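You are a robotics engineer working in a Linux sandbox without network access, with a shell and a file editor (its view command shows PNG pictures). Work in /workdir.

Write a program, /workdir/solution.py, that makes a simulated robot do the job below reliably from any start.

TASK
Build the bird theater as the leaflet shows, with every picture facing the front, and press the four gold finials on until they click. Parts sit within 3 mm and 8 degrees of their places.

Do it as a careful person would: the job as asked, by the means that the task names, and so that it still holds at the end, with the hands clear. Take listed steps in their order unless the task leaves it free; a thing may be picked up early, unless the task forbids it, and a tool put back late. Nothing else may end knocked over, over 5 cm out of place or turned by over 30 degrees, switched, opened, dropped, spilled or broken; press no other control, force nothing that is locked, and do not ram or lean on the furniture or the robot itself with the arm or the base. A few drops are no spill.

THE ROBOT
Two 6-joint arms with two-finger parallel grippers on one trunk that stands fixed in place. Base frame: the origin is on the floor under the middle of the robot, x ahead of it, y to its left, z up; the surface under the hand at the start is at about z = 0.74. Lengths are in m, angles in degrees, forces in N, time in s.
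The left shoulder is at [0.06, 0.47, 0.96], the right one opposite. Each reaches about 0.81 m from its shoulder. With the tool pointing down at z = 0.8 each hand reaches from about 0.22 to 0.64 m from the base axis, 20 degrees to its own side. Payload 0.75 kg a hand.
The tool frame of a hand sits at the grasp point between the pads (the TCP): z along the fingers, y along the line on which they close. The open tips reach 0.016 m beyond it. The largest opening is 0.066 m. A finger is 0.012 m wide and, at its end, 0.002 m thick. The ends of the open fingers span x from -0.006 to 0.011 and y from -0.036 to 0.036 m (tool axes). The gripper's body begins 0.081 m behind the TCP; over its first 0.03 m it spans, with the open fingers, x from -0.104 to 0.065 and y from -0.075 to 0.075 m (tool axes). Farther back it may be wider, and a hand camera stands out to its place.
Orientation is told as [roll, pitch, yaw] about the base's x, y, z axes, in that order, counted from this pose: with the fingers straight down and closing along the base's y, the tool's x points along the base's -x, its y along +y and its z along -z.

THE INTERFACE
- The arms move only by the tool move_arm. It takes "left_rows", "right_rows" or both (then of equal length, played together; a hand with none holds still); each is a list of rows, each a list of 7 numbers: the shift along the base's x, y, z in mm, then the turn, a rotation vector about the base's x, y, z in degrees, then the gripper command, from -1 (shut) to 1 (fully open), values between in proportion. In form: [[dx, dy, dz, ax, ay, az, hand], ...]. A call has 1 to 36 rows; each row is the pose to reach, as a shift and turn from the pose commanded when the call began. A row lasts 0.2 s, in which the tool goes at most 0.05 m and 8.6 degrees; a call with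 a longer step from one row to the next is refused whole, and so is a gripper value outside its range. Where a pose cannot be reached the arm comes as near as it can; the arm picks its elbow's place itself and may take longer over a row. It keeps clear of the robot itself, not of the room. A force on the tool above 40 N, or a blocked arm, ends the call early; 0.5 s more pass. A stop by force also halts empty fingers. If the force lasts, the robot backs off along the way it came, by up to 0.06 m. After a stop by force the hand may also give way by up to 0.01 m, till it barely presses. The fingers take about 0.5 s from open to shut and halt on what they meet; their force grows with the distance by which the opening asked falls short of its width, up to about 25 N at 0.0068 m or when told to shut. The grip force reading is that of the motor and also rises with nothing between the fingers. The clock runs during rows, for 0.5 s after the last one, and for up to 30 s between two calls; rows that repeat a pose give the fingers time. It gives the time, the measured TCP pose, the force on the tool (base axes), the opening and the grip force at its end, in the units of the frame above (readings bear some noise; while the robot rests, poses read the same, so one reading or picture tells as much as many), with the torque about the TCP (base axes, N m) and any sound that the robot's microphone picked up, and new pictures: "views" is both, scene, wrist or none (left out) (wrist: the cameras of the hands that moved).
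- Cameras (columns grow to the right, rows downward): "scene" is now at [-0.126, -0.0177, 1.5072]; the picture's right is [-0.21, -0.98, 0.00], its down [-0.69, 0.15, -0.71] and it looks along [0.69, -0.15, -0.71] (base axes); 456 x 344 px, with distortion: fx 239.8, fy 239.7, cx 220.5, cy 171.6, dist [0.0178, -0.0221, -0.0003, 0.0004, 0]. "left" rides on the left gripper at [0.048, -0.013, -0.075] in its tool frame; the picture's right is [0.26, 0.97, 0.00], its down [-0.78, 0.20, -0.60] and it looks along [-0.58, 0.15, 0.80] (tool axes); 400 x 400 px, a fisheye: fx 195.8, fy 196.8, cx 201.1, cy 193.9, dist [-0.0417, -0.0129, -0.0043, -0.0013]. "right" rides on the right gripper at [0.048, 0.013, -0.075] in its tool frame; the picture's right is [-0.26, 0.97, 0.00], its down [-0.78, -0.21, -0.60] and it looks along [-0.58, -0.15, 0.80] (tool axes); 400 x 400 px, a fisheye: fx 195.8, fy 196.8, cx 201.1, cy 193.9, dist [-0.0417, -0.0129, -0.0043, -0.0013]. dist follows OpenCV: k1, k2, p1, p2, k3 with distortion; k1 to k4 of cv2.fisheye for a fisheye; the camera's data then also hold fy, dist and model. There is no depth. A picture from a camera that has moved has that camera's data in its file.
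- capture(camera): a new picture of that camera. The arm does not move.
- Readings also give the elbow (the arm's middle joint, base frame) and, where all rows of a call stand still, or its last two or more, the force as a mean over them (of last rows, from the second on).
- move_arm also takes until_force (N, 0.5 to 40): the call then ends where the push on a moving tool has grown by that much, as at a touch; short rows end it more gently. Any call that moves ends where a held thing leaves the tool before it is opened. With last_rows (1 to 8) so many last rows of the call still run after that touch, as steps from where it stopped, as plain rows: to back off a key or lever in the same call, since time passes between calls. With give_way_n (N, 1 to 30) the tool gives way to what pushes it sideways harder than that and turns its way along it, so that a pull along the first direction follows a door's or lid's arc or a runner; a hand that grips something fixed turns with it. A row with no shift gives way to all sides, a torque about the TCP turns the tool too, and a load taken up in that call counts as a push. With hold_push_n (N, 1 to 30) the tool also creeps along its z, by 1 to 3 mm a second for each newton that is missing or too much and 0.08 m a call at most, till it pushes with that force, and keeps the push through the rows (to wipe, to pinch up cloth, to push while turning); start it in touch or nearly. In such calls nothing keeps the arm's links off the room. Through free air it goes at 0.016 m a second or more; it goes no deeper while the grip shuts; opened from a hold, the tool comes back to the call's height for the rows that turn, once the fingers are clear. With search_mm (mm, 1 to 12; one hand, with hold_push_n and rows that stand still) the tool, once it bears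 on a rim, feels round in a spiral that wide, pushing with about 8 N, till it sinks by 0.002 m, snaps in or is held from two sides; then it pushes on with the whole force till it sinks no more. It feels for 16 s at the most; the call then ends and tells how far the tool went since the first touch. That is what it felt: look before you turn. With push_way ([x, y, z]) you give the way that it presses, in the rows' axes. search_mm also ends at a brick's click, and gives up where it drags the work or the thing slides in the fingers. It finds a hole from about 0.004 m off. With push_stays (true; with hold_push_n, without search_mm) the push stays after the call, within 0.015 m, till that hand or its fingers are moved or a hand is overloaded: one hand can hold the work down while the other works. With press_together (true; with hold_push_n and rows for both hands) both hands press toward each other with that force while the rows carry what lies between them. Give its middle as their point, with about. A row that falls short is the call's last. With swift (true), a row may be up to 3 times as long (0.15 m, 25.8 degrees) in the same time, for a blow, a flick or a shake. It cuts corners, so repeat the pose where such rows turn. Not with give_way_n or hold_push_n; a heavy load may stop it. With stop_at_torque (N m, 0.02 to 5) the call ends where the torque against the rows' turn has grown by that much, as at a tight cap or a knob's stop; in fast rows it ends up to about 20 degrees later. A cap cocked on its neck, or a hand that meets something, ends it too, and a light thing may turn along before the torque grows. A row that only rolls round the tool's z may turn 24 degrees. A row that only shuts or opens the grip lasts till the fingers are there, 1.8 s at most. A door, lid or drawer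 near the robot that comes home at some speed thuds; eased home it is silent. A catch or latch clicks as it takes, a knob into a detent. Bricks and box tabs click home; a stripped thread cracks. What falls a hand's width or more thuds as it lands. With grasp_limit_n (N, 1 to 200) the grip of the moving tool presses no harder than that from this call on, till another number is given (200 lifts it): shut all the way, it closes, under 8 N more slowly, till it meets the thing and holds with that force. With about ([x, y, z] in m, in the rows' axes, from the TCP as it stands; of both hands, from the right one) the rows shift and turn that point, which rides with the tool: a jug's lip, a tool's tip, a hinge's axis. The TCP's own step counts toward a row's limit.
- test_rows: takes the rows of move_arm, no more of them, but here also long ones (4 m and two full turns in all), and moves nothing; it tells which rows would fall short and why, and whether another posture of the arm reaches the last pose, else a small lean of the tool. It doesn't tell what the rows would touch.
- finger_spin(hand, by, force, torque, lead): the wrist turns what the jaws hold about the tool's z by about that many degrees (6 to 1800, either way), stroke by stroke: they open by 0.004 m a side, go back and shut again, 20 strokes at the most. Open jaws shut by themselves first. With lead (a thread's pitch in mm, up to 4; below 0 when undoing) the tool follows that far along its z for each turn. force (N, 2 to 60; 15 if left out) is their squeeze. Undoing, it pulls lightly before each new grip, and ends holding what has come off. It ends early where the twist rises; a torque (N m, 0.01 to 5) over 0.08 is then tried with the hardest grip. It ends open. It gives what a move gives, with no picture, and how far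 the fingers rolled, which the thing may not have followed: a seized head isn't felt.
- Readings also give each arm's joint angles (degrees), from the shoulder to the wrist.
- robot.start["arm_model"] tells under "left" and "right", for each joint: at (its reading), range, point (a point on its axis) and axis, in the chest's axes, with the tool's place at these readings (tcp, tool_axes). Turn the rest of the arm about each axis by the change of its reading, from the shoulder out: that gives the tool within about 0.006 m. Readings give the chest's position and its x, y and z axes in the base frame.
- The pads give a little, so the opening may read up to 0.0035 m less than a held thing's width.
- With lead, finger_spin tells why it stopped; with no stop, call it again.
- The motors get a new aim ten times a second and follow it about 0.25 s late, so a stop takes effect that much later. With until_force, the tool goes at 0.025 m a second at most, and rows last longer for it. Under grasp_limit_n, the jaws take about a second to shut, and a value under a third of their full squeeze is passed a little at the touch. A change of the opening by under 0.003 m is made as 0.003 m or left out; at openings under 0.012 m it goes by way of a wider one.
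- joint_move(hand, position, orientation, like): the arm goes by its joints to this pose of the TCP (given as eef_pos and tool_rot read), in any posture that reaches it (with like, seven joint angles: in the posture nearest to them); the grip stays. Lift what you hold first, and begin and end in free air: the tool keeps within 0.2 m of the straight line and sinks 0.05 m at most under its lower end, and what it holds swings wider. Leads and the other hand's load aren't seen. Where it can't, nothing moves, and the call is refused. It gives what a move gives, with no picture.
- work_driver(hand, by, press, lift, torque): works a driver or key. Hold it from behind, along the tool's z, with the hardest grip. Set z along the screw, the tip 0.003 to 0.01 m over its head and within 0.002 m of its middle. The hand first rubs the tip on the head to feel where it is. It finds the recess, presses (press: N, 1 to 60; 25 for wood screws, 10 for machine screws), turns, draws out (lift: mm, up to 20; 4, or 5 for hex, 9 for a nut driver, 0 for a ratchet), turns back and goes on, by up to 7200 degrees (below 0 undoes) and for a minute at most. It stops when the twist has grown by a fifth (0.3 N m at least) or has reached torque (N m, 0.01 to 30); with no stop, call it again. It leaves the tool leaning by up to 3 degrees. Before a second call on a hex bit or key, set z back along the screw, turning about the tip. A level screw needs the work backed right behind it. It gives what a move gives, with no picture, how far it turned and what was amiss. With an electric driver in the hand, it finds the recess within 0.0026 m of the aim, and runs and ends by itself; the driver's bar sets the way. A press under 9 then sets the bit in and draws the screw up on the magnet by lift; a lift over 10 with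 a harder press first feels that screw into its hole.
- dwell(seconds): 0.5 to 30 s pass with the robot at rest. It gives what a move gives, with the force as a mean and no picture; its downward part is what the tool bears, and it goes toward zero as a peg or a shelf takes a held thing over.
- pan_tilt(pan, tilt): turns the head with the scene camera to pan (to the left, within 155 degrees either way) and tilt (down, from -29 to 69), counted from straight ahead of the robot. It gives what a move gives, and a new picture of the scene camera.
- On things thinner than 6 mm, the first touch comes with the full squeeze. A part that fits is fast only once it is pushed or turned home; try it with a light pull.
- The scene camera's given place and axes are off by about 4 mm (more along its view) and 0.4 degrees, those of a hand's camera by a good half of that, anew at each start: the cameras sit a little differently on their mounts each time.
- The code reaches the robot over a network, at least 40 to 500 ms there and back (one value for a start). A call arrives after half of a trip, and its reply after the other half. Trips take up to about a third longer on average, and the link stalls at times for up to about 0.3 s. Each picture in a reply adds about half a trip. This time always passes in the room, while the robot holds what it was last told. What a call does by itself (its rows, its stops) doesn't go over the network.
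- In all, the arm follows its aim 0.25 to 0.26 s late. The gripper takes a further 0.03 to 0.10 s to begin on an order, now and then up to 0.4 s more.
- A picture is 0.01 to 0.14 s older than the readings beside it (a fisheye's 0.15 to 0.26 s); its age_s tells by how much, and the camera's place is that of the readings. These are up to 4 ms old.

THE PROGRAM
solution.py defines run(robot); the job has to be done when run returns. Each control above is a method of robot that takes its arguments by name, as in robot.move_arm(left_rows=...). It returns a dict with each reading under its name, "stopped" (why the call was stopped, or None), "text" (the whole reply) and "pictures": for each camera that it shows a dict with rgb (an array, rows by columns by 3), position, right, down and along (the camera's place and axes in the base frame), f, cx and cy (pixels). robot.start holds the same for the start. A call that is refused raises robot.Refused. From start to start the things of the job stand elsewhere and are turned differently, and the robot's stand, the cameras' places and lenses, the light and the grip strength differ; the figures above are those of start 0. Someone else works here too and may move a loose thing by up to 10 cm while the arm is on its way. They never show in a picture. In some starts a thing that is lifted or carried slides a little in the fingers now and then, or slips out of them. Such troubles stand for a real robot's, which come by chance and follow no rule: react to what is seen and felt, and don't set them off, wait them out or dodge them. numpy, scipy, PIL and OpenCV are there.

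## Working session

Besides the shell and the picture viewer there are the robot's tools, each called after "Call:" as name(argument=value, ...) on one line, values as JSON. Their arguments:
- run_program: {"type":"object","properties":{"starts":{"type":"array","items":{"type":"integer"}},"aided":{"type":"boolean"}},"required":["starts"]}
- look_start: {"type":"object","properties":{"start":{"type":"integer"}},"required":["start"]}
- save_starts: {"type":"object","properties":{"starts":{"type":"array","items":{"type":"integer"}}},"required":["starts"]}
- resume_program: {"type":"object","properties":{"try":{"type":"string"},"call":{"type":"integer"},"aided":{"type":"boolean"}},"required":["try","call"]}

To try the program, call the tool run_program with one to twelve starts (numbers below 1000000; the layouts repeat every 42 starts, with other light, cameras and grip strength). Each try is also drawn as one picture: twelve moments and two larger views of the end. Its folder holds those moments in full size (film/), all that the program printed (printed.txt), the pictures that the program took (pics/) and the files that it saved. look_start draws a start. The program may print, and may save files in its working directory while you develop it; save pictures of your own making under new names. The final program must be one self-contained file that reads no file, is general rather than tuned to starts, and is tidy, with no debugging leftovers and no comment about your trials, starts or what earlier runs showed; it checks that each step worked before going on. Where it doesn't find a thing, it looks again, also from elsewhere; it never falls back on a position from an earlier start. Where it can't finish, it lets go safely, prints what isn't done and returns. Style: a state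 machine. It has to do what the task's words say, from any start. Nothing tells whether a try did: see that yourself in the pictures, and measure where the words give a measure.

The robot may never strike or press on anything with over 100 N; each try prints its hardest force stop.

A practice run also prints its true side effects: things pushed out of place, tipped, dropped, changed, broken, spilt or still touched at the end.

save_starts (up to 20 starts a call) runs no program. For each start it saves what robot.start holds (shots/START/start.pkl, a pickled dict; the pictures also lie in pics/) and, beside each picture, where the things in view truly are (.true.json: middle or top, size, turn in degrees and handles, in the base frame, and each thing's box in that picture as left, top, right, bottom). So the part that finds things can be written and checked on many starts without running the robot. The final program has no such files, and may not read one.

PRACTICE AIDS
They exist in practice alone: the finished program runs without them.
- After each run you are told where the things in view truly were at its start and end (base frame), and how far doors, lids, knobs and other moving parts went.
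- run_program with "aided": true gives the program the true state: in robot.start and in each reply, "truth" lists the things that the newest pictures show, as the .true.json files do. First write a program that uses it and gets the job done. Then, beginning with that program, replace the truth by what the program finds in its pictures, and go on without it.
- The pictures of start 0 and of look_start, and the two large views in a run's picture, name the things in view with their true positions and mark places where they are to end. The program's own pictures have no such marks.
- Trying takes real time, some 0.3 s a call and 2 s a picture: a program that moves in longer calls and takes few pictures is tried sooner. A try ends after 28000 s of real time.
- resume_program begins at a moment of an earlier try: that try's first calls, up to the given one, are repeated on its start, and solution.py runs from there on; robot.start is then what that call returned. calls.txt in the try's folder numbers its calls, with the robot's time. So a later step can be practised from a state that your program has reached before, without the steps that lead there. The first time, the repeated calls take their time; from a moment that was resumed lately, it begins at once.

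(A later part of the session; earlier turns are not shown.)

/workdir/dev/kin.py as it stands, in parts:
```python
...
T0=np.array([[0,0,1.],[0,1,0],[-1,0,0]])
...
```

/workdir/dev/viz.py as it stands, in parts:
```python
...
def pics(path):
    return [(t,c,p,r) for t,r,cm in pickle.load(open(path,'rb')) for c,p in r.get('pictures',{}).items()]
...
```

View /workdir/w/a.png

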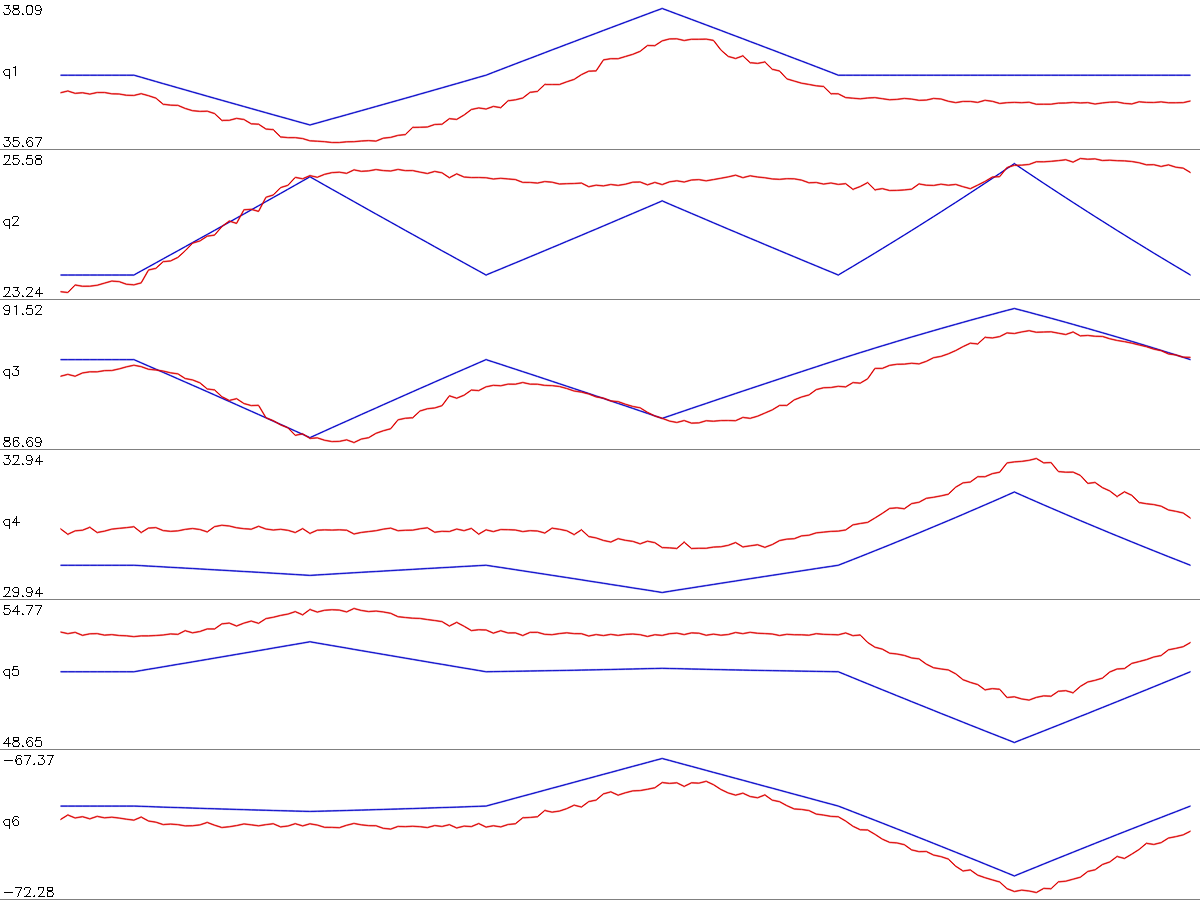

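```bash
cd /workdir
cd dev; cat > vis.py <<'E'
import numpy as np, cv2
from scipy.spatial import ConvexHull
from scipy.spatial.transform import Rotation as Rot

def pose(R=None,p=(0,0,0)):
    T=np.eye(4); T[:3,3]=p
    if R is not None: T[:3,:3]=R
    return T
def inv(T): return pose(T[:3,:3].T,-T[:3,:3].T@T[:3,3])
def apply(T,X): return np.asarray(X)@T[:3,:3].T+T[:3,3]
def expT(v): return pose(Rot.from_rotvec(v[3:]).as_matrix(),v[:3])
def logT(T): return np.r_[T[:3,3],Rot.from_matrix(T[:3,:3]).as_rotvec()]

class Lens:
    TILE=8
    def __init__(s,pic):
        s.f=np.array([pic['f'],pic['fy']]); s.c=np.array([pic['cx'],pic['cy']]); s.k=np.array(pic['dist'],float)
        s.fish=pic['model']=='fisheye'; s.h,s.w=pic['rgb'].shape[:2]; s.grids={}
    def project(s,X):
        k=s.k
        if s.fish:
            r=np.hypot(X[...,0],X[...,1]); t=np.arctan2(r,X[...,2]); u=t*t
            g=t*(1+u*(k[0]+u*(k[1]+u*(k[2]+u*k[3]))))/np.maximum(r,1e-12)
            return s.c+s.f*X[...,:2]*g[...,None]
        a=X[...,:2]/X[...,2:]; u=(a*a).sum(-1,keepdims=True)
        return s.c+s.f*(a*(1+u*(k[0]+u*(k[1]+u*k[4]))+2*(a@k[[3,2]])[...,None])+u*k[[3,2]])
    def rays(s,uv):
        a=(np.asarray(uv,float)-s.c)/s.f; k=s.k
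        if s.fish:
            r=np.maximum(np.linalg.norm(a,axis=-1,keepdims=True),1e-9); t=np.minimum(r,1.1)
            for _ in range(8):
                u=t*t; t=np.minimum(r,1.1)/(1+u*(k[0]+u*(k[1]+u*(k[2]+u*k[3]))))
            return np.concatenate([a/r*np.sin(t),np.cos(t)],-1)
        b=a
        for _ in range(8):
            d=np.concatenate([b,np.ones_like(b[...,:1])],-1); b=b+a-(s.project(d)-s.c)/s.f
        return d/np.linalg.norm(d,axis=-1,keepdims=True)
    def grid(s,over):
        if over not in s.grids:
            n=s.TILE*over; H,W=s.h//s.TILE,s.w//s.TILE
            u,v=np.meshgrid((np.arange(W*n)+.5)/over-.5,(np.arange(H*n)+.5)/over-.5)
            D=s.rays(np.stack([u,v],-1)).reshape(H,n,W,n,3).transpose(4,0,2,1,3).reshape(3,H*W,n*n)
            mid=D.mean(2); mid/=np.linalg.norm(mid,axis=0)
            s.grids[over]=D.astype(np.float32),mid.astype(np.float32)
        return s.grids[over]
    def untile(s,a,over):
        n=s.TILE*over; H,W=s.h//s.TILE,s.w//s.TILE
        return a.reshape(H,W,n,n).transpose(0,2,1,3).reshape(H*n,W*n)

class Solid:
    def __init__(s,pts,colour,faces=(),keep=None):
        pts=np.asarray(pts,float)/1000; hull=ConvexHull(pts)
        eq=hull.equations[np.unique(hull.equations.round(6)+0.,axis=0,return_index=True)[1]]
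        s.pts=pts[hull.vertices]; s.n=eq[:,:3]; s.d=-eq[:,3]; s.keep=keep
        s.mid=s.pts.mean(0); s.rad=np.linalg.norm(s.pts-s.mid,axis=1).max()
        s.colour=np.tile(np.array(colour,float),(len(eq),1))
        for n,c in faces: s.colour[s.n@n>0.9]=c
def box(x,y,z,colour,**kw): return Solid([(a,b,c) for a in x for b in y for c in z],colour,**kw)
def lathe(x,y,profile,colour,n=12,**kw):
    a=np.arange(n)*2*np.pi/n; g=2/(1+np.cos(np.pi/n))
    return Solid([(x+g*r*np.cos(t),y+g*r*np.sin(t),z) for r,z in profile for t in a],colour,**kw)

def cast(D,n,room):
    """entry distance, entry face and hit mask of rays D (3,N) for planes n.x<=room about the origin"""
    front=room<0
    if not front.any(): return None
    k=(n/room[:,None]).astype(np.float32)@D
    kin=k[front]; lo=kin.min(0); hi=k[~front].max(0) if not front.all() else 0
    return lo,kin,(lo>0)&(lo>hi)

def render(lens,Tc,bodies,over=1):
    """bodies: list of (solids, pose). Returns colour, inverse depth and body index per (sub)pixel"""
    D,mid=lens.grid(over); near=np.zeros(D.shape[1:],np.float32); face=np.zeros(D.shape[1:],np.int32)
    colours=[np.zeros((1,3))]; owner=[-1]; back=inv(Tc); spread=0.8*lens.TILE/lens.f[0]*1.15
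    for b,(solids,T) in enumerate(bodies):
        M=back@T; R,p=M[:3,:3],M[:3,3]; eye=-R.T@p
        for s in solids:
            room=s.d-s.n@eye; n=s.n@R.T; far=np.linalg.norm(s.mid-eye)+s.rad
            c=cast(mid,n,room+spread*far)
            tiles=np.arange(mid.shape[1]) if c is None else np.flatnonzero(c[2])
            if not len(tiles): continue
            d=D[:,tiles].reshape(3,-1); c=cast(d,n,room)
            if c is None: continue
            lo,kin,hit=c; per=D.shape[2]
            i=np.flatnonzero(hit&(lo>near[tiles].ravel()))
            if s.keep is not None and len(i): i=i[s.keep((d[:,i]/lo[i]).T@R*1000+eye*1000)]
            if not len(i): continue
            at=tiles[i//per],i%per
            near[at]=lo[i]; face[at]=len(owner)+(kin[:,i].argmin(0) if len(kin)>1 else 0)
            up=(s.n@T[2,:3])[room<0]
            colours.append(s.colour[room<0]*(0.72+0.28*up[:,None])); owner+=[b]*len(up)
    face=lens.untile(face,over); rgb=np.vstack(colours).astype(np.float32)[face]
    if over>1: rgb=cv2.resize(rgb,(lens.w,lens.h),interpolation=cv2.INTER_AREA)
    return rgb,lens.untile(near,over)[over//2::over,over//2::over],np.array(owner)[face[over//2::over,over//2::over]]
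def cam_pose(p):
    u,_,vt=np.linalg.svd(np.stack([p['right'],p['down'],p['along']],1)); return pose(u@vt,p['position'])
E
cat > t1.py <<'E'
from viz import *
from vis import *
import time
P=pics('../runs/006_start22/log.pkl')
F=np.array([0.395,-0.08,0])
def rect(p,Tc,o,ux,uy,W,H,res):
    u,v=np.meshgrid((np.arange(int(W/res))+.5)*res-W/2,(np.arange(int(H/res))+.5)*res-H/2)
    X=(np.array(o)+u[...,None]*np.array(ux)+v[...,None]*np.array(uy))/1000+F
    m=Lens(p).project(apply(inv(Tc),X)).astype(np.float32)
    return cv2.remap(p['rgb'][...,::-1].copy(),m[...,0],m[...,1],cv2.INTER_CUBIC)
def ruled(im,W,H,res,step,o=(0,0),sg=(1,1)):
    im=im.copy()
    for a in np.arange(np.ceil((o[0]-W/2)/step)*step,o[0]+W/2,step):
        x=int(round((sg[0]*(a-o[0])+W/2)/res-.5)); im[::4,min(x,im.shape[1]-1)]=(255,255,0); cv2.putText(im,'%g'%a,(x+1,10),0,.35,(0,0,255))
    for a in np.arange(np.ceil((o[1]-H/2)/step)*step,o[1]+H/2,step):
        y=int(round((sg[1]*(a-o[1])+H/2)/res-.5)); im[min(y,im.shape[0]-1),::4]=(255,255,0); cv2.putText(im,'%g'%a,(1,y-1),0,.35,(0,0,255))
    return im
if __name__=='__main__':
    ims=[ruled(rect(P[i][2],cam_pose(P[i][2]),(0,0,765),(0,-1,0),(-1,0,0),220,190,0.4),220,190,0.4,20,(0,0),(-1,-1)) for i in (1,2,6,7)]
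    cv2.imwrite('../w/a.png',grid(ims,2))
E
python3 t1.py
```

```text
(no output)
```

View /workdir/w/a.png

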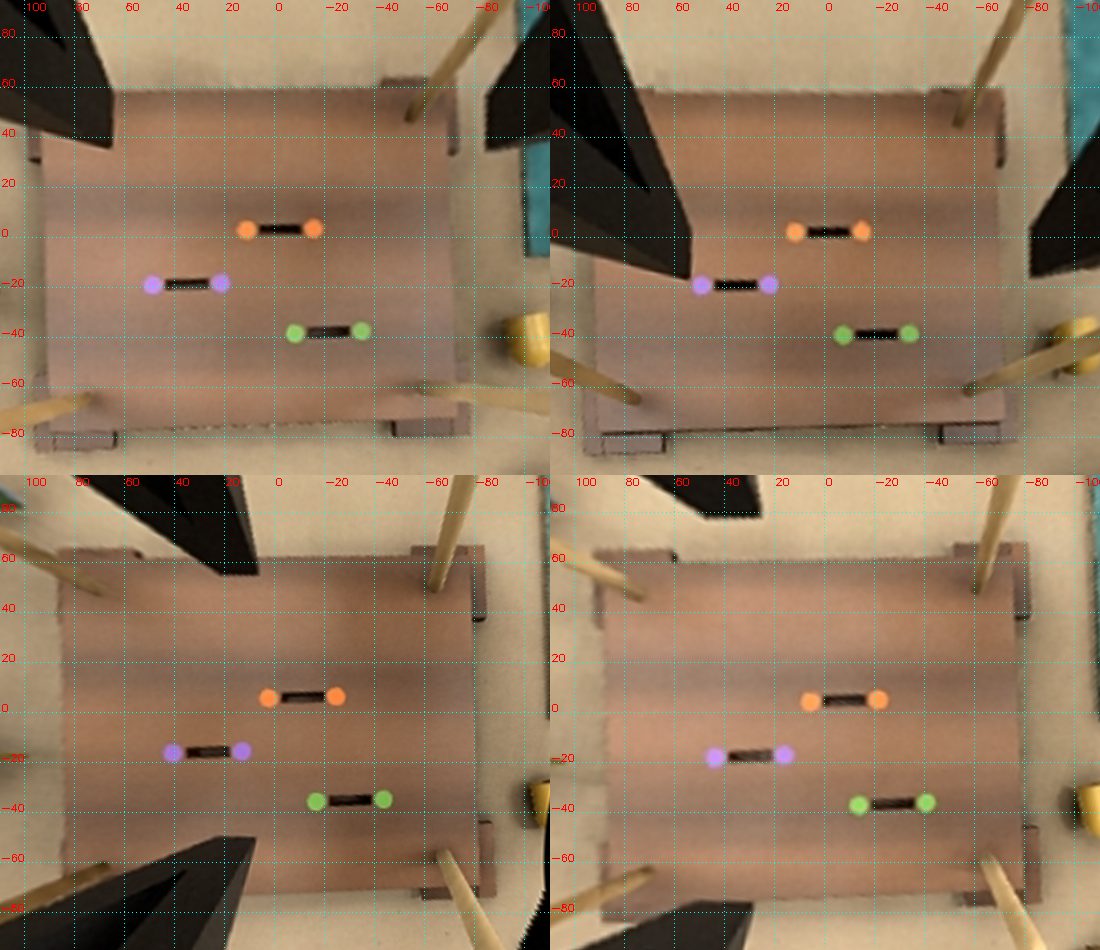

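```bash
cd /workdir/dev; cat >> vis.py <<'E'

MIX=np.array([[1/3,1/3,1/3],[0.9,-0.9,0],[0.45,0.45,-0.9]],np.float32)
def sample(im,uv,mode=cv2.INTER_LINEAR):
    m=uv.reshape(len(uv),-1,2).astype(np.float32)
    return cv2.remap(im,m[...,0],m[...,1],mode,borderMode=cv2.BORDER_REPLICATE).reshape(uv.shape[:-1]+im.shape[2:])

class Edges:
    """Edge points of a rendering, each with a curve of how well the picture matches along its normal."""
    def __init__(s,lens,rgb,valid,drawn,search,blur=0.6,gap=3):
        model,near,owner=drawn
        ok=valid&(owner>=0)
        gain=np.median(rgb[ok][::7]/np.maximum(model[ok][::7],8),axis=0) if ok.sum()>200 else np.ones(3)
        s.gain=gain
        A=cv2.GaussianBlur(model@MIX.T,(0,0),np.hypot(blur,1.0))
        B=cv2.GaussianBlur((rgb/gain).astype(np.float32)@MIX.T,(0,0),blur)
        gx,gy=cv2.Sobel(A,-1,1,0)/8,cv2.Sobel(A,-1,0,1)/8
        xx,yy,xy=[cv2.GaussianBlur(t.sum(2),(0,0),0.8) for t in (gx*gx,gy*gy,gx*gy)]
        mag=np.sqrt((gx*gx+gy*gy).sum(2)); straight=np.hypot(xx-yy,2*xy)/(xx+yy+1e-6)
        good=cv2.erode(valid.astype(np.uint8),np.ones((5,5),np.uint8))>0
        v,u=np.nonzero((mag>3.5)&(straight>0.75)&good)
        a=0.5*np.arctan2(2*xy[v,u],(xx-yy)[v,u]); n=np.stack([np.cos(a),np.sin(a)],1); uv=np.stack([u,v],1).astype(float)
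        s.n=n[:0]
        if not len(uv): return
        m=sample(mag,uv[:,None]+np.array([-1,0,1])[:,None]*n[:,None])
        k=np.flatnonzero((m[:,1]>=m[:,0])&(m[:,1]>m[:,2]))
        k=k[np.unique((v[k]//gap)*1000+u[k]//gap,return_index=True)[1]]
        uv,n,m=uv[k],n[k],m[k]
        if not len(uv): return
        uv=uv+n*(0.5*(m[:,0]-m[:,2])/np.minimum(m[:,0]-2*m[:,1]+m[:,2],-1e-6))[:,None]
        sides=uv[:,None]+np.array([-1.,1.])[:,None]*n[:,None]
        w=sample(near,sides,cv2.INTER_NEAREST); side=w.argmax(1); i=np.arange(len(uv))
        s.body=sample(owner.astype(np.float32),sides,cv2.INTER_NEAREST)[i,side].astype(int)
        s.X=lens.rays(uv)/np.maximum(w[i,side],0.3)[:,None]; s.uv=uv; s.n=n
        half=max(3,int(round(2.2*np.hypot(blur,1.0)))); t=n@[[0,1],[-1,0]]
        def slope(im,reach):
            at=uv[:,None,None]+np.arange(-reach-.5,reach+1)[:,None,None]*n[:,None,None]+np.array([-1.2,0,1.2])[:,None]*t[:,None,None]
            return np.diff(sample(im,at).mean(2),axis=1)
        a=slope(A,half)*np.hanning(2*half+5)[2:-2,None]**0.5; b=slope(B,half+search)
        b=np.lib.stride_tricks.sliding_window_view(b,2*half+1,axis=1)*np.hanning(2*half+5)[2:-2]**0.5
        ab=np.einsum('ntc,ndct->nd',a,b); aa=(a*a).sum((1,2))[:,None]; bb=(b*b).sum((2,3))
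        ncc=ab/np.sqrt(aa*(bb+6)); ratio=np.sqrt((bb+6)/aa)
        like=np.clip(ncc,0,1)**4*(2*ratio/(1+ratio*ratio))
        seen=sample(good.astype(np.float32),uv[:,None]+np.arange(-search,search+1)[:,None]*n[:,None])>0.9
        c=ab/np.sqrt(np.sqrt(bb+6)); l,c0,r=c[:,:-2],c[:,1:-1],c[:,2:]
        peak=(c0>=l)&(c0>r)&seen[:,1:-1]
        s.shift=np.arange(1-search,search)+np.clip(0.5*(l-r)/np.minimum(l-2*c0+r,-1e-6),-.5,.5)
        s.like=like[:,1:-1]*peak
        s.power=np.minimum(np.sqrt(aa[:,0])/25,1)
    def choose(s,expected,spread):
        w=s.like*np.exp(-0.5*((s.shift-expected[:,None])/spread)**2)
        k=w.argmax(1); i=np.arange(len(k))
        return s.shift[i,k]-expected,w[i,k]/(w.sum(1)+0.15)
def valid_mask(lens,rgb):
    dark=(cv2.GaussianBlur(rgb.max(2),(0,0),1)<52)&(np.ptp(cv2.GaussianBlur(rgb,(0,0),1.5),axis=2)<14)
    dark=cv2.morphologyEx(dark.astype(np.uint8),cv2.MORPH_OPEN,np.ones((5,5),np.uint8))
    n,lab,st,_=cv2.connectedComponentsWithStats(dark)
    big=np.isin(lab,np.flatnonzero(st[:,4]>1500)[1:] if st[0,4]>1500 else [])
    return cv2.dilate(big.astype(np.uint8),np.ones((5,5),np.uint8))==0
def jac(lens,X,n):
    """d(pixel along n)/dX for camera-frame points"""
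    e=1e-5; u0=lens.project(X)
    return np.stack([((lens.project(X+e*a)-u0)*n).sum(1)/e for a in np.eye(3)],1)
E
cat > kit0.py <<'E'
from vis import *
TAN=(190,165,128);PINE=(240,205,145);WALNUT=(165,118,92);BLACK=(30,18,12)
def board():
    S=[box((-150,150),(-370,370),(740,750),TAN,faces=[((-1,0,0),(120,95,60))])]
    S.append(box((-121,-99),(-275,-115),(750,764),(245,210,150)))
    for x,y in [(95,165),(35,300),(-10,165),(-90,300),(-115,165)]:
        S.append(box((x-7,x+7),(y-25,y+25),(750,770),PINE))
    for a in (-1,1):
        for b in (-1,1):
            S+=[box((a*69,a*75),(b*53,b*83),(750,758),(140,105,88)),box((a*45,a*75),(b*83,b*89),(750,758),(140,105,88))]
    return S
SLOTS={'robin':((11,-15),(255,150,75)),'flower':((-11,23),(180,135,225)),'fern':((-30.5,-34),(135,185,90))}
def floor():
    S=[box((-68,68),(-82,82),(750,765),(90,55,40),faces=[((0,0,1),WALNUT)])]
    for a in (-1,1):
        for b in (-1,1): S.append(lathe(a*55,b*66,[(2.5,765),(2.5,861),(1,865)],(250,205,135)))
    for (x,y),c in SLOTS.values():
        S.append(box((x-2.1,x+2.1),(y-8.5,y+8.5),(764,765.02),BLACK))
        for d in (-13.5,13.5): S.append(lathe(x,y+d,[(3.7,764),(3.7,765.05)],c))
    return S
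def wall():
    S=[box((-63,63),(-8,2),(0,86),PINE)]
    e=[-63]+[g+d for g in (-42,-21,0,21,42) for d in (-2.5,2.5)]+[63]
    for a,b in zip(e[::2],e[1::2]): S.append(box((a,b),(2,8),(0,86),PINE))
    for g in (-42,-21,0,21,42): S.append(box((g-2.5,g+2.5),(2,2.05),(0,85.9),(80,60,35)))
    for x in (-55,55): S.append(lathe(x,0,[(3.5,85),(3.5,86.02)],(70,50,25)))
    return S
CARDS={'sky':((150,190,235),None),'green':((75,135,65),(33,24)),'yellow':((175,140,40),(38,26)),'brown':((130,80,45),(47,29)),'red':((150,40,50),(52,32))}
def card(name):
    c,w=CARDS[name]
    keep=None if w is None else (lambda X:(abs(X[:,1])/w[0])**2.5+(abs(X[:,2]-42)/w[1])**2.5>1)
    return [box((-1,1),(-62,62),(0,85),c,faces=[((1,0,0),(210,195,170)),((0,0,1),np.minimum(np.array(c)*1.35,255))],keep=keep)]
def roof():
    return [box((-66,66),(-80,80),(0,3),(60,125,135)),box((-46,46),(-58,58),(2,3.02),(250,245,215)),box((-8,8),(-20,20),(3,22),(135,95,70))]+[lathe(a*55,b*66,[(3.5,2),(3.5,3.02)],(100,85,65)) for a in(-1,1) for b in (-1,1)]
def table(): return [box((-230,500),(-700,900),(720,740),(165,170,168))]
def scene(F):
    def at(x,y,z,yaw=0): return pose(Rot.from_euler('z',yaw,degrees=True).as_matrix(),F+np.array([x,y,z])/1000)
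    B={'table':(table(),at(0,0,0)),'board':(board(),at(0,0,0)),'floor':(floor(),at(0,0,0)),'wallR':(wall(),at(-70,-334,750)),'wallL':(wall(),at(121,300,750,90)),'roof':(roof(),at(65,-200,750))}
    for n,(x,y) in zip(CARDS,[(95,165),(35,300),(-10,165),(-90,300),(-115,165)]): B[n]=(card(n),at(x,y,754))
    B['red']=(B['red'][0],B['red'][1]@expT(np.array([0,0,0,0,-np.radians(1.6),0])))
    return B
E
cat > t2.py <<'E'
from t1 import *
from kit0 import *
import sys
def fit(p,Tc,B,stages,skip=(0,)):
    L=Lens(p); rgb=p['rgb'].astype(np.float32); valid=valid_mask(L,rgb); T0=Tc.copy()
    for search,blur,over in stages:
        E=Edges(L,rgb,valid,render(L,Tc,list(B.values()),over),search,blur)
        W=apply(Tc,E.X)
        for spread in np.geomspace(search*.6,max(.6,search/8),7):
            X=apply(inv(Tc),W); d,w=E.choose(((L.project(X)-E.uv)*E.n).sum(1),spread)
            w=w*E.power*~np.isin(E.body,skip)
            g=jac(L,X,E.n); J=-np.hstack([g,np.cross(X,g)])
            Pi=np.diag(1/np.array([.01]*3+[.05]*3)**2); w=w/(spread*3)**2
            Tc=Tc@expT(np.linalg.solve(J.T@(J*w[:,None])+Pi,J.T@(w*d)-Pi@logT(inv(T0)@Tc)))
    return Tc,E,d,w*(spread*3)**2
def overlay(p,Tc,B,k=2,crop=(70,400,30,370),E=None):
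    L=Lens(p); m,near,own=render(L,Tc,list(B.values()),2)
    big=cv2.resize(p['rgb'][...,::-1].copy(),None,fx=k,fy=k,interpolation=cv2.INTER_CUBIC)
    E=Edges(L,p['rgb'].astype(np.float32),np.ones(near.shape,bool),(m,near,own),2,0.5,gap=2)
    for q in E.uv: 
        x,y=((q+.5)*k-.5).round().astype(int); big[min(y,big.shape[0]-1),min(x,big.shape[1]-1)]=(255,0,255)
    return big[::-1,::-1][crop[0]*k:crop[1]*k,crop[2]*k:crop[3]*k].copy()
if __name__=='__main__':
    B=scene(F); out=[]
    for i,(t,c,p,r) in enumerate(P):
        t0=time.time(); T0=cam_pose(p)
        Tc,E,d,w=fit(p,T0,B,[(24,2,1),(14,1.5,1),(7,1,1),(4,.6,2)])
        print(i,t,c,'dp',((Tc-T0)[:3,3]*1000).round(1),'dr',np.degrees(Rot.from_matrix(Tc[:3,:3]@T0[:3,:3].T).as_rotvec()).round(2),len(w),round(w.sum()/E.power.sum(),2),round(time.time()-t0,2))
        out.append(Tc)
    pickle.dump(out,open('../w/tc6.pkl','wb'))
    cv2.imwrite('../w/a.png',grid([overlay(P[i][2],out[i],B) for i in (4,20,29,34)],2))
E
python3 t2.py
```

```text
0 floor right dp [ 5.3  1.4 -1.9] dr [-2.38 -0.91 -2.26] 1256 0.44 0.41
1 floor right dp [ 4.2  0.5 -2.4] dr [-2.37 -1.11 -2.  ] 1150 0.41 0.34
2 floor right dp [ 5.4 -0.1 -1.5] dr [-2.2  -0.94 -1.78] 1305 0.4 0.35
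3 floor right dp [ 5.3 -0.6 -1.8] dr [-2.08 -1.23 -1.66] 1168 0.45 0.32
4 floor right dp [1.  5.8 1.6] dr [-2.29 -0.72 -1.7 ] 1437 0.44 0.33
5 floor right dp [1.  5.1 0.6] dr [-2.14 -1.02 -1.85] 1302 0.41 0.33
6 floor right dp [1.6 5.  1.4] dr [-2.13 -0.78 -1.58] 1293 0.4 0.35
7 floor right dp [0.5 4.9 0.6] dr [-2.27 -1.11 -1.93] 1345 0.4 0.37
8 floor right dp [2.  5.9 2.6] dr [-2.35 -0.28 -1.55] 1582 0.46 0.35
9 roof right dp [ 4.2 -1.8  1.4] dr [-1.41  0.11 -0.9 ] 921 0.49 0.3
10 roof right dp [ 4.2 -4.4  2.1] dr [-1.22  0.34 -0.64] 1133 0.47 0.31
11 fin right dp [ 4.4 -1.9 -0.1] dr [-1.7  -0.1  -1.18] 1330 0.44 0.33
12 cut right dp [ 5.2 -1.9 -1. ] dr [-1.9  -0.33 -1.33] 1033 0.41 0.31
13 cut right dp [ 5.4 -0.4 -1.4] dr [-2.17 -0.5  -1.22] 1073 0.4 0.36
14 cut right dp [8.6 2.2 5.6] dr [ 0.14 -1.08 -1.17] 986 0.49 0.29
15 cut right dp [8.  1.8 5.7] dr [ 0.05 -1.16 -1.08] 1102 0.48 0.33
16 cut right dp [ 5.4 -1.8 -1.4] dr [-2.05 -0.64 -1.51] 1049 0.39 0.34
17 wall right dp [ 5.2 -1.6  1. ] dr [-1.69  0.62 -1.39] 718 0.37 0.31
18 wall right dp [ 3.6 -1.4  0.5] dr [-1.71  0.38 -1.21] 713 0.39 0.31
19 wall right dp [0.6 4.5 0.6] dr [-1.59  0.31 -1.26] 1200 0.42 0.34
20 wall right dp [1.5 4.6 2.4] dr [-1.89  0.28 -1.29] 1278 0.42 0.38
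21 wall right dp [-0.3 -5.1 -2. ] dr [-2.04 -0.23 -0.9 ] 886 0.42 0.31
22 card left dp [-0.9 -1.2 -1.1] dr [-1.35  0.65 -1.18] 1292 0.44 0.34
23 card left dp [-1.8 -0.2 -1.8] dr [ 0.35  1.06 -0.81] 1109 0.5 0.34
24 card left dp [-0.9 -0.9 -1.7] dr [-1.34  0.58 -1.07] 1301 0.44 0.35
25 card left dp [-1.  -1.3  0.1] dr [-1.57  0.4  -0.94] 1118 0.46 0.32
26 card left dp [-2.6  0.6 -1.2] dr [ 0.01  0.95 -0.62] 966 0.54 0.38
27 card left dp [-0.7  0.8 -0.4] dr [-1.85  0.14 -1.12] 1219 0.44 0.33
28 card left dp [ 0.8  0.8 -0.4] dr [-1.87  0.13 -1.04] 1307 0.45 0.34
29 card left dp [ 0.2  2.6 -1.6] dr [-2.06 -0.49 -1.41] 977 0.47 0.3
30 card left dp [ 0.4 -0.7 -3.2] dr [-1.95 -0.41 -1.31] 1346 0.44 0.33
31 card left dp [ 0.3 -1.  -3.6] dr [-2.03 -0.23 -1.04] 1646 0.48 0.36
32 card left dp [ 1.4  0.4 -0.6] dr [-1.67  0.73 -1.35] 1238 0.45 0.33
33 card left dp [ 0.5 -0.7 -0.5] dr [-1.61  0.57 -1.17] 1554 0.43 0.38
34 card left dp [-0.5 -3.9 -2.6] dr [-1.57  0.54 -1.  ] 1505 0.41 0.35
```

View /workdir/w/a.png

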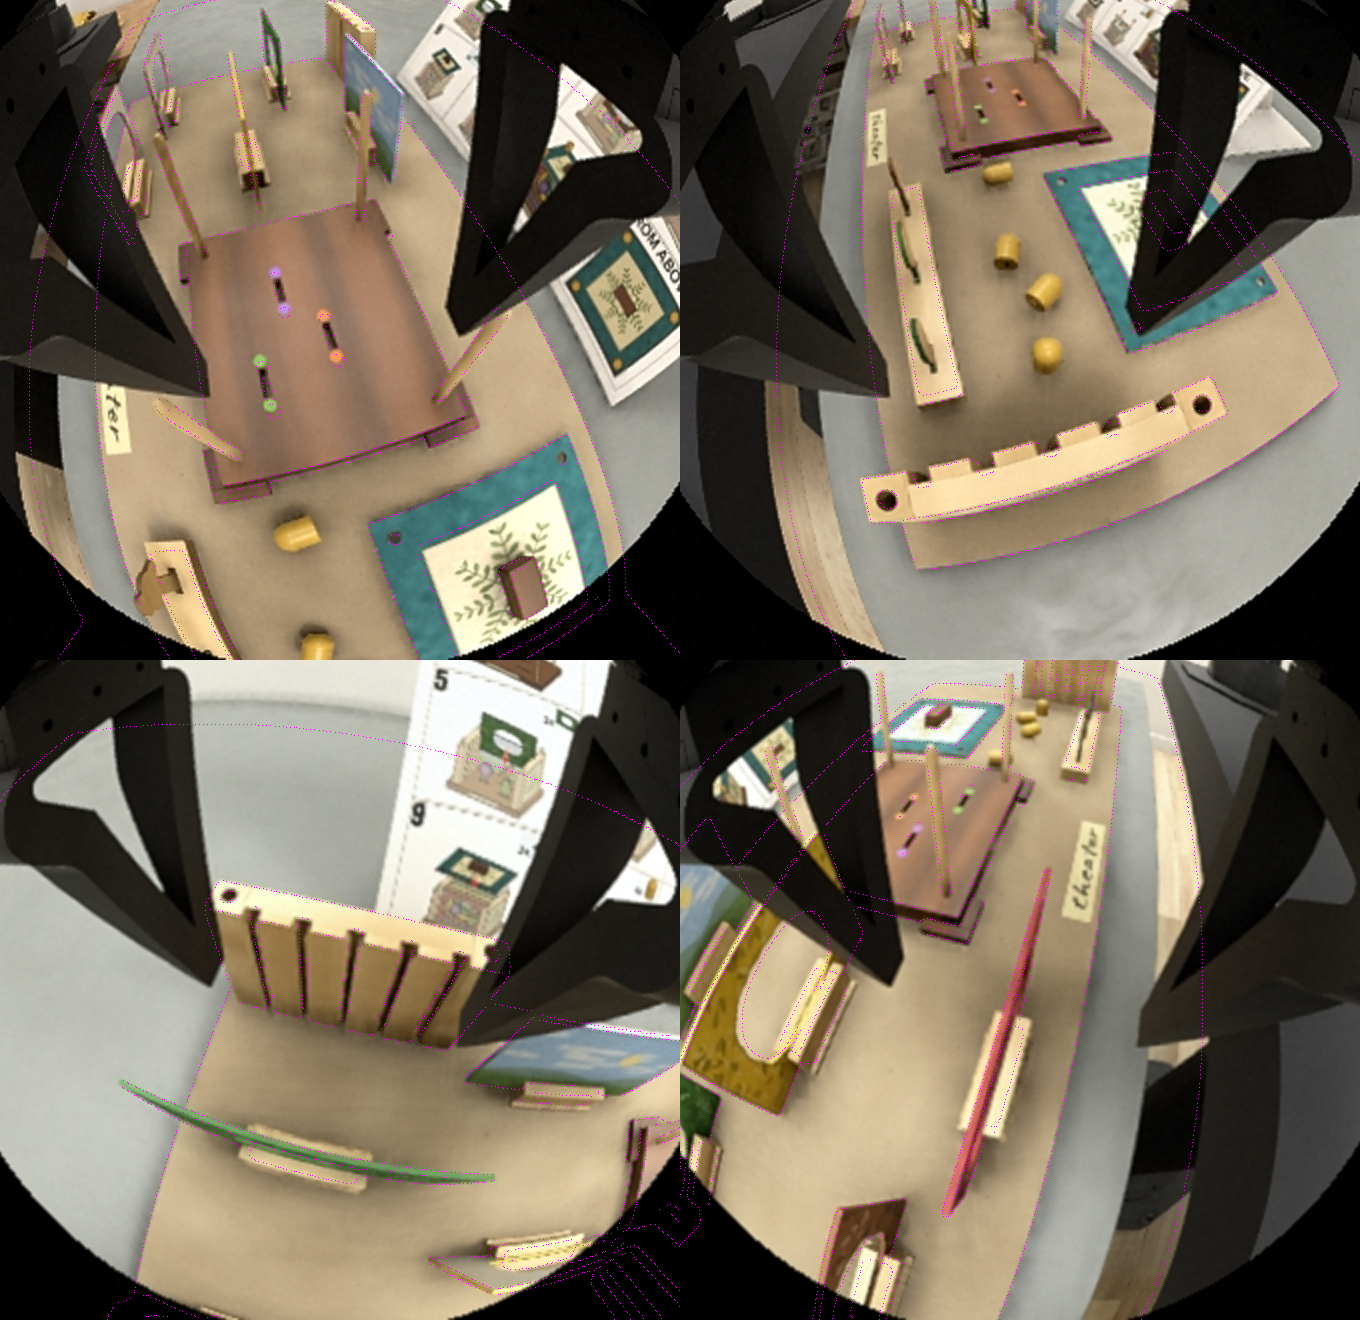

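```bash
cd /workdir
cd dev; cat > t3.py <<'E'
from t1 import *
TC=pickle.load(open('../w/tc6.pkl','rb'))
def V(i,o,ux,uy,W,H,res,step):
    ax=int(np.argmax(np.abs(ux)));ay=int(np.argmax(np.abs(uy)))
    im=ruled(rect(P[i][2],TC[i],o,ux,uy,W,H,res),W,H,res,step,(o[ax],o[ay]),(ux[ax],uy[ay]))
    return im
if __name__=='__main__':
    ims=[V(i,(-70,-334,836),(1,0,0),(0,-1,0),140,26,0.1,10) for i in (19,20,17)]
    ims+=[V(30,(121,300,836),(0,1,0),(1,0,0),140,26,0.1,10)]
    ims+=[V(29,(113,300,810),(0,-1,0),(0,0,-1),140,60,0.1,10)[:400]]
    cv2.imwrite('../w/a.png',np.vstack(ims))
E
python3 t3.py
```

```text
(no output)
```

View /workdir/w/a.png

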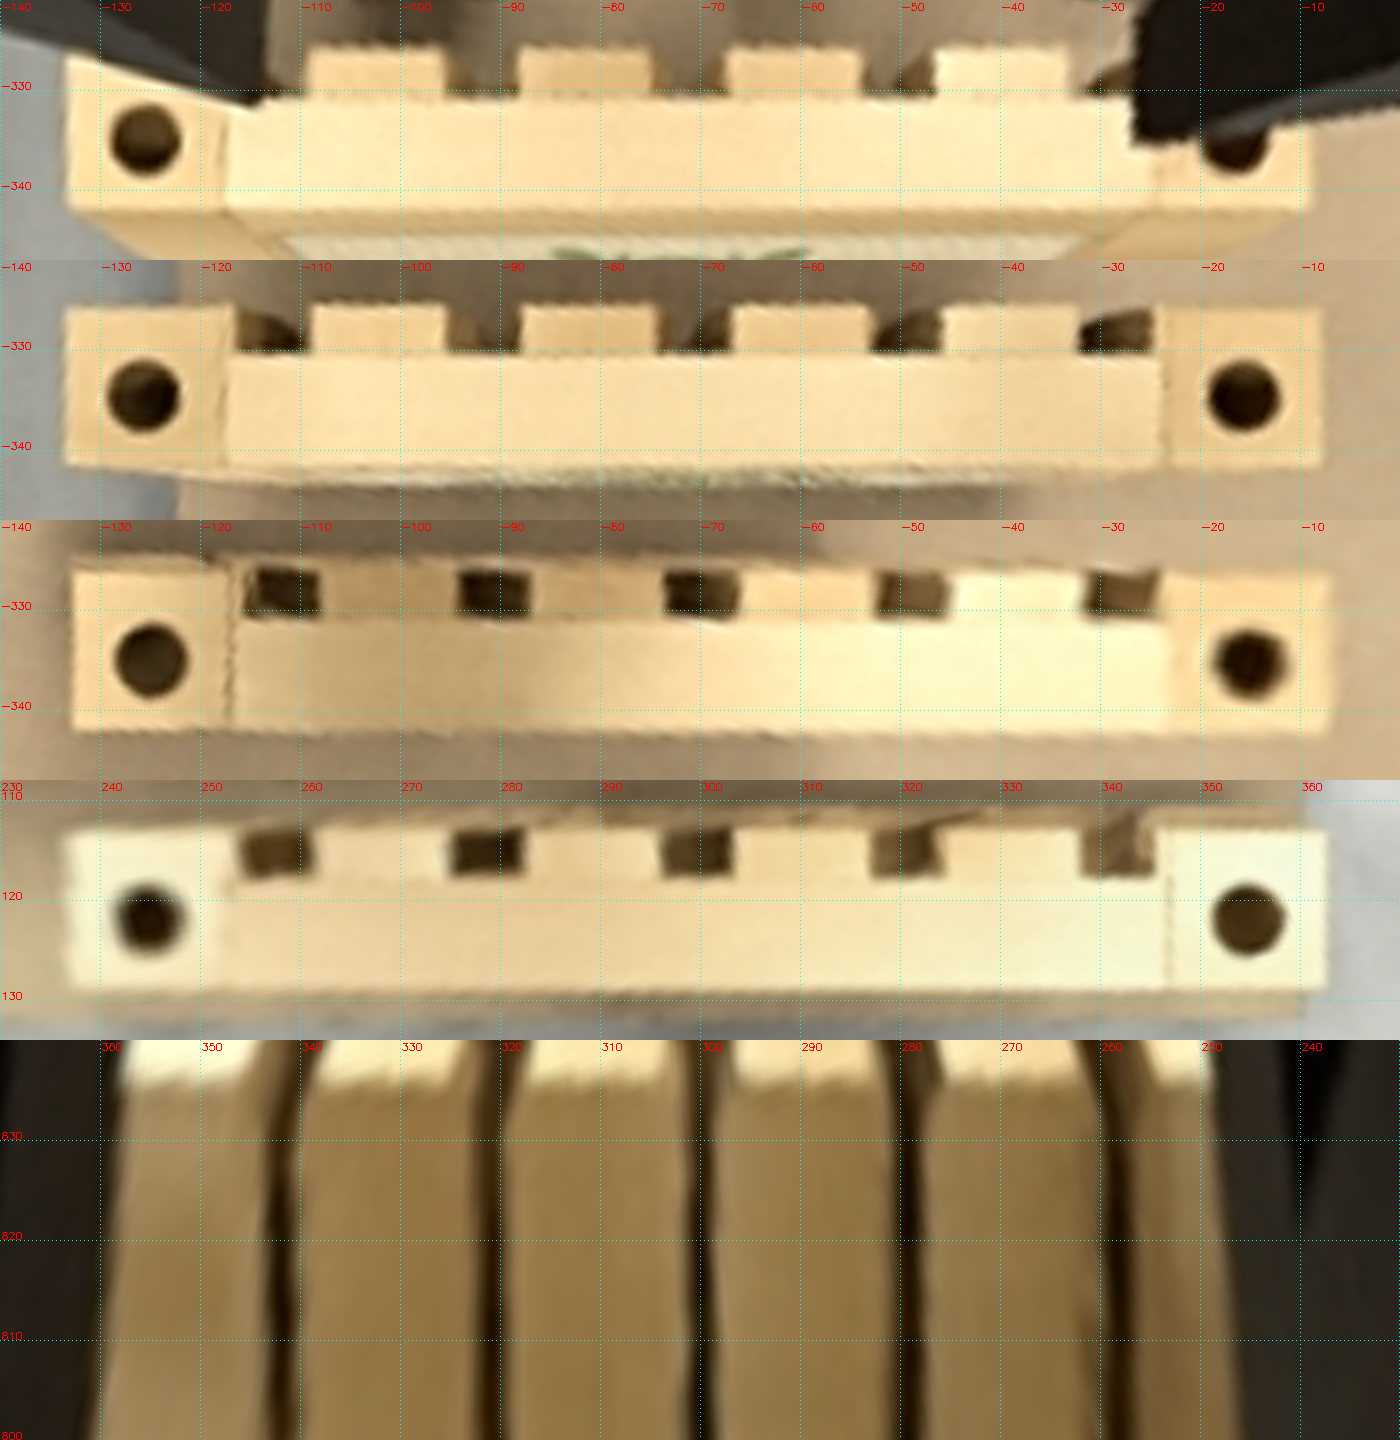

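```bash
cd /workdir/dev; cat > t4.py <<'E'
from t3 import *
ims=[V(6,(-10,-5,765),(0,-1,0),(-1,0,0),110,60,0.125,10)]
ims+=[V(15,(-111.5,-134,785),(0,-1,0),(0,0,-1),45,70,0.125,10)[:560],]
a=[V(15,(-111.5,-134,790),(0,-1,0),(0,0,-1),44,62,0.125,10),V(14,(-111.5,-195,790),(0,-1,0),(0,0,-1),44,62,0.125,10),V(13,(-111.5,-255,790),(0,-1,0),(0,0,-1),44,62,0.125,10),V(14,(-111.5,-255,790),(0,-1,0),(0,0,-1),44,62,0.125,10)]
b=[V(6,(-10,-5,765),(0,-1,0),(-1,0,0),110,60,0.125,10),V(12,(-110,-134,764),(0,-1,0),(-1,0,0),66,60,0.125,10)]
c=[V(4,(55,66,840),(1,0,0),(0,0,-1),22,60,0.125,10),V(4,(-55,66,840),(1,0,0),(0,0,-1),22,60,0.125,10),V(1,(55,-66,840),(0,-1,0),(0,0,-1),22,60,0.125,10),V(8,(55,-66,840),(1,0,0),(0,0,-1),22,60,0.125,10),V(8,(-55,-66,840),(1,0,0),(0,0,-1),22,60,0.125,10),V(34,(-55,66,840),(-1,0,0),(0,0,-1),22,60,0.125,10),V(14,(-48,-269,770),(0,-1,0),(0,0,-1),44,60,0.125,10)]
cv2.imwrite('../w/a.png',np.vstack([np.hstack(a),np.hstack(b),np.hstack(c)]))
E
python3 t4.py
```

```text
(no output)
```

View /workdir/w/a.png

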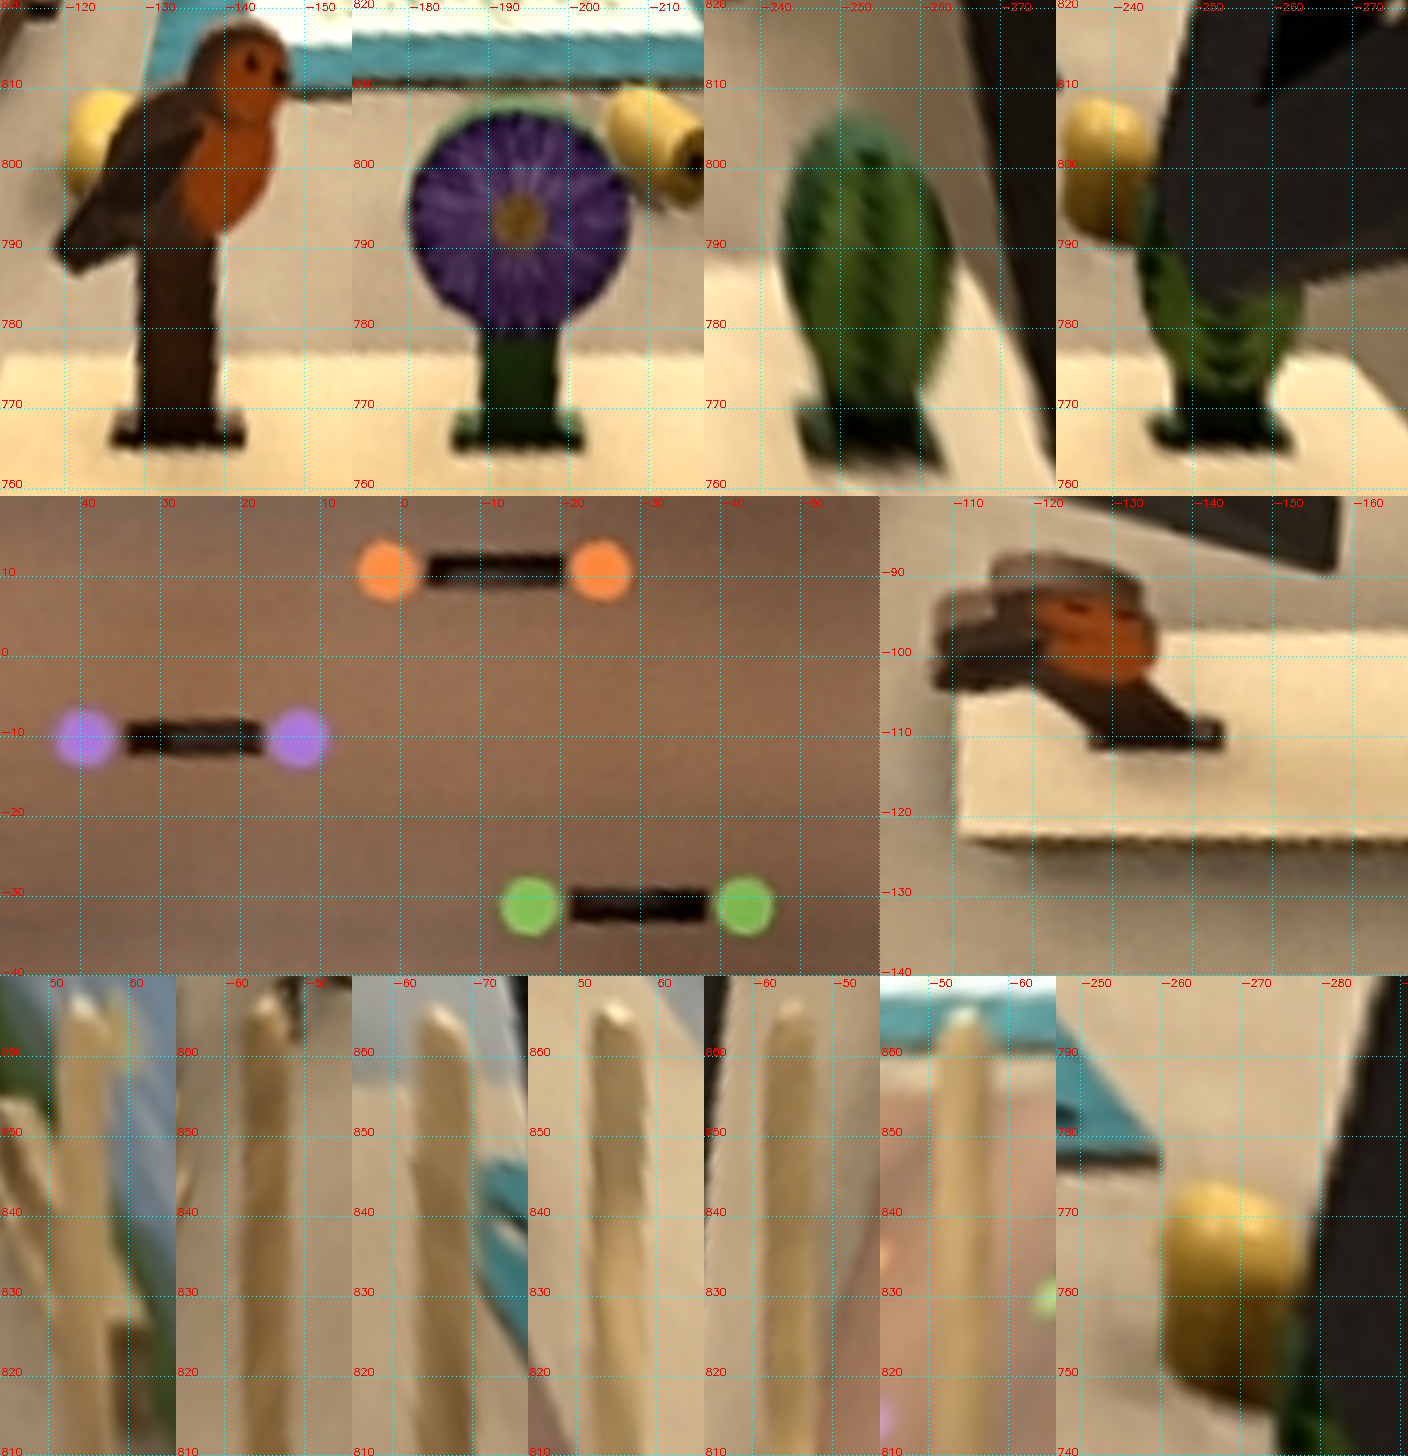

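```bash
cd /workdir
cd dev; cat > t4.py <<'E'
from t3 import *
r=0.3
a=[V(23,(-116,165,795),(0,-1,0),(0,0,-1),138,99,r,10),V(26,(-91,300,795),(0,-1,0),(0,0,-1),138,99,r,10),V(33,(-11,165,795),(0,-1,0),(0,0,-1),138,99,r,10)]
b=[V(26,(34,300,795),(0,-1,0),(0,0,-1),138,99,r,10),V(31,(35,300,770),(0,1,0),(1,0,0),138/2,99/2,r/2,10),V(6,(-10,140,765),(1,0,0),(0,0,-1),138/3,99/3,r/3,5)]
c=[V(10,(45,-230,753),(0,-1,0),(-1,0,0),138,99,r,10),V(8,(65,-200,772),(0,-1,0),(-1,0,0),138/2,99/2,r/2,10),V(10,(-45,-205,758),(0,-1,0),(-1,0,0),138/2,99/2,r/2,10)]
cv2.imwrite('../w/a.png',grid(a+b+c,3))
E
python3 t4.py
```

```text
(no output)
```

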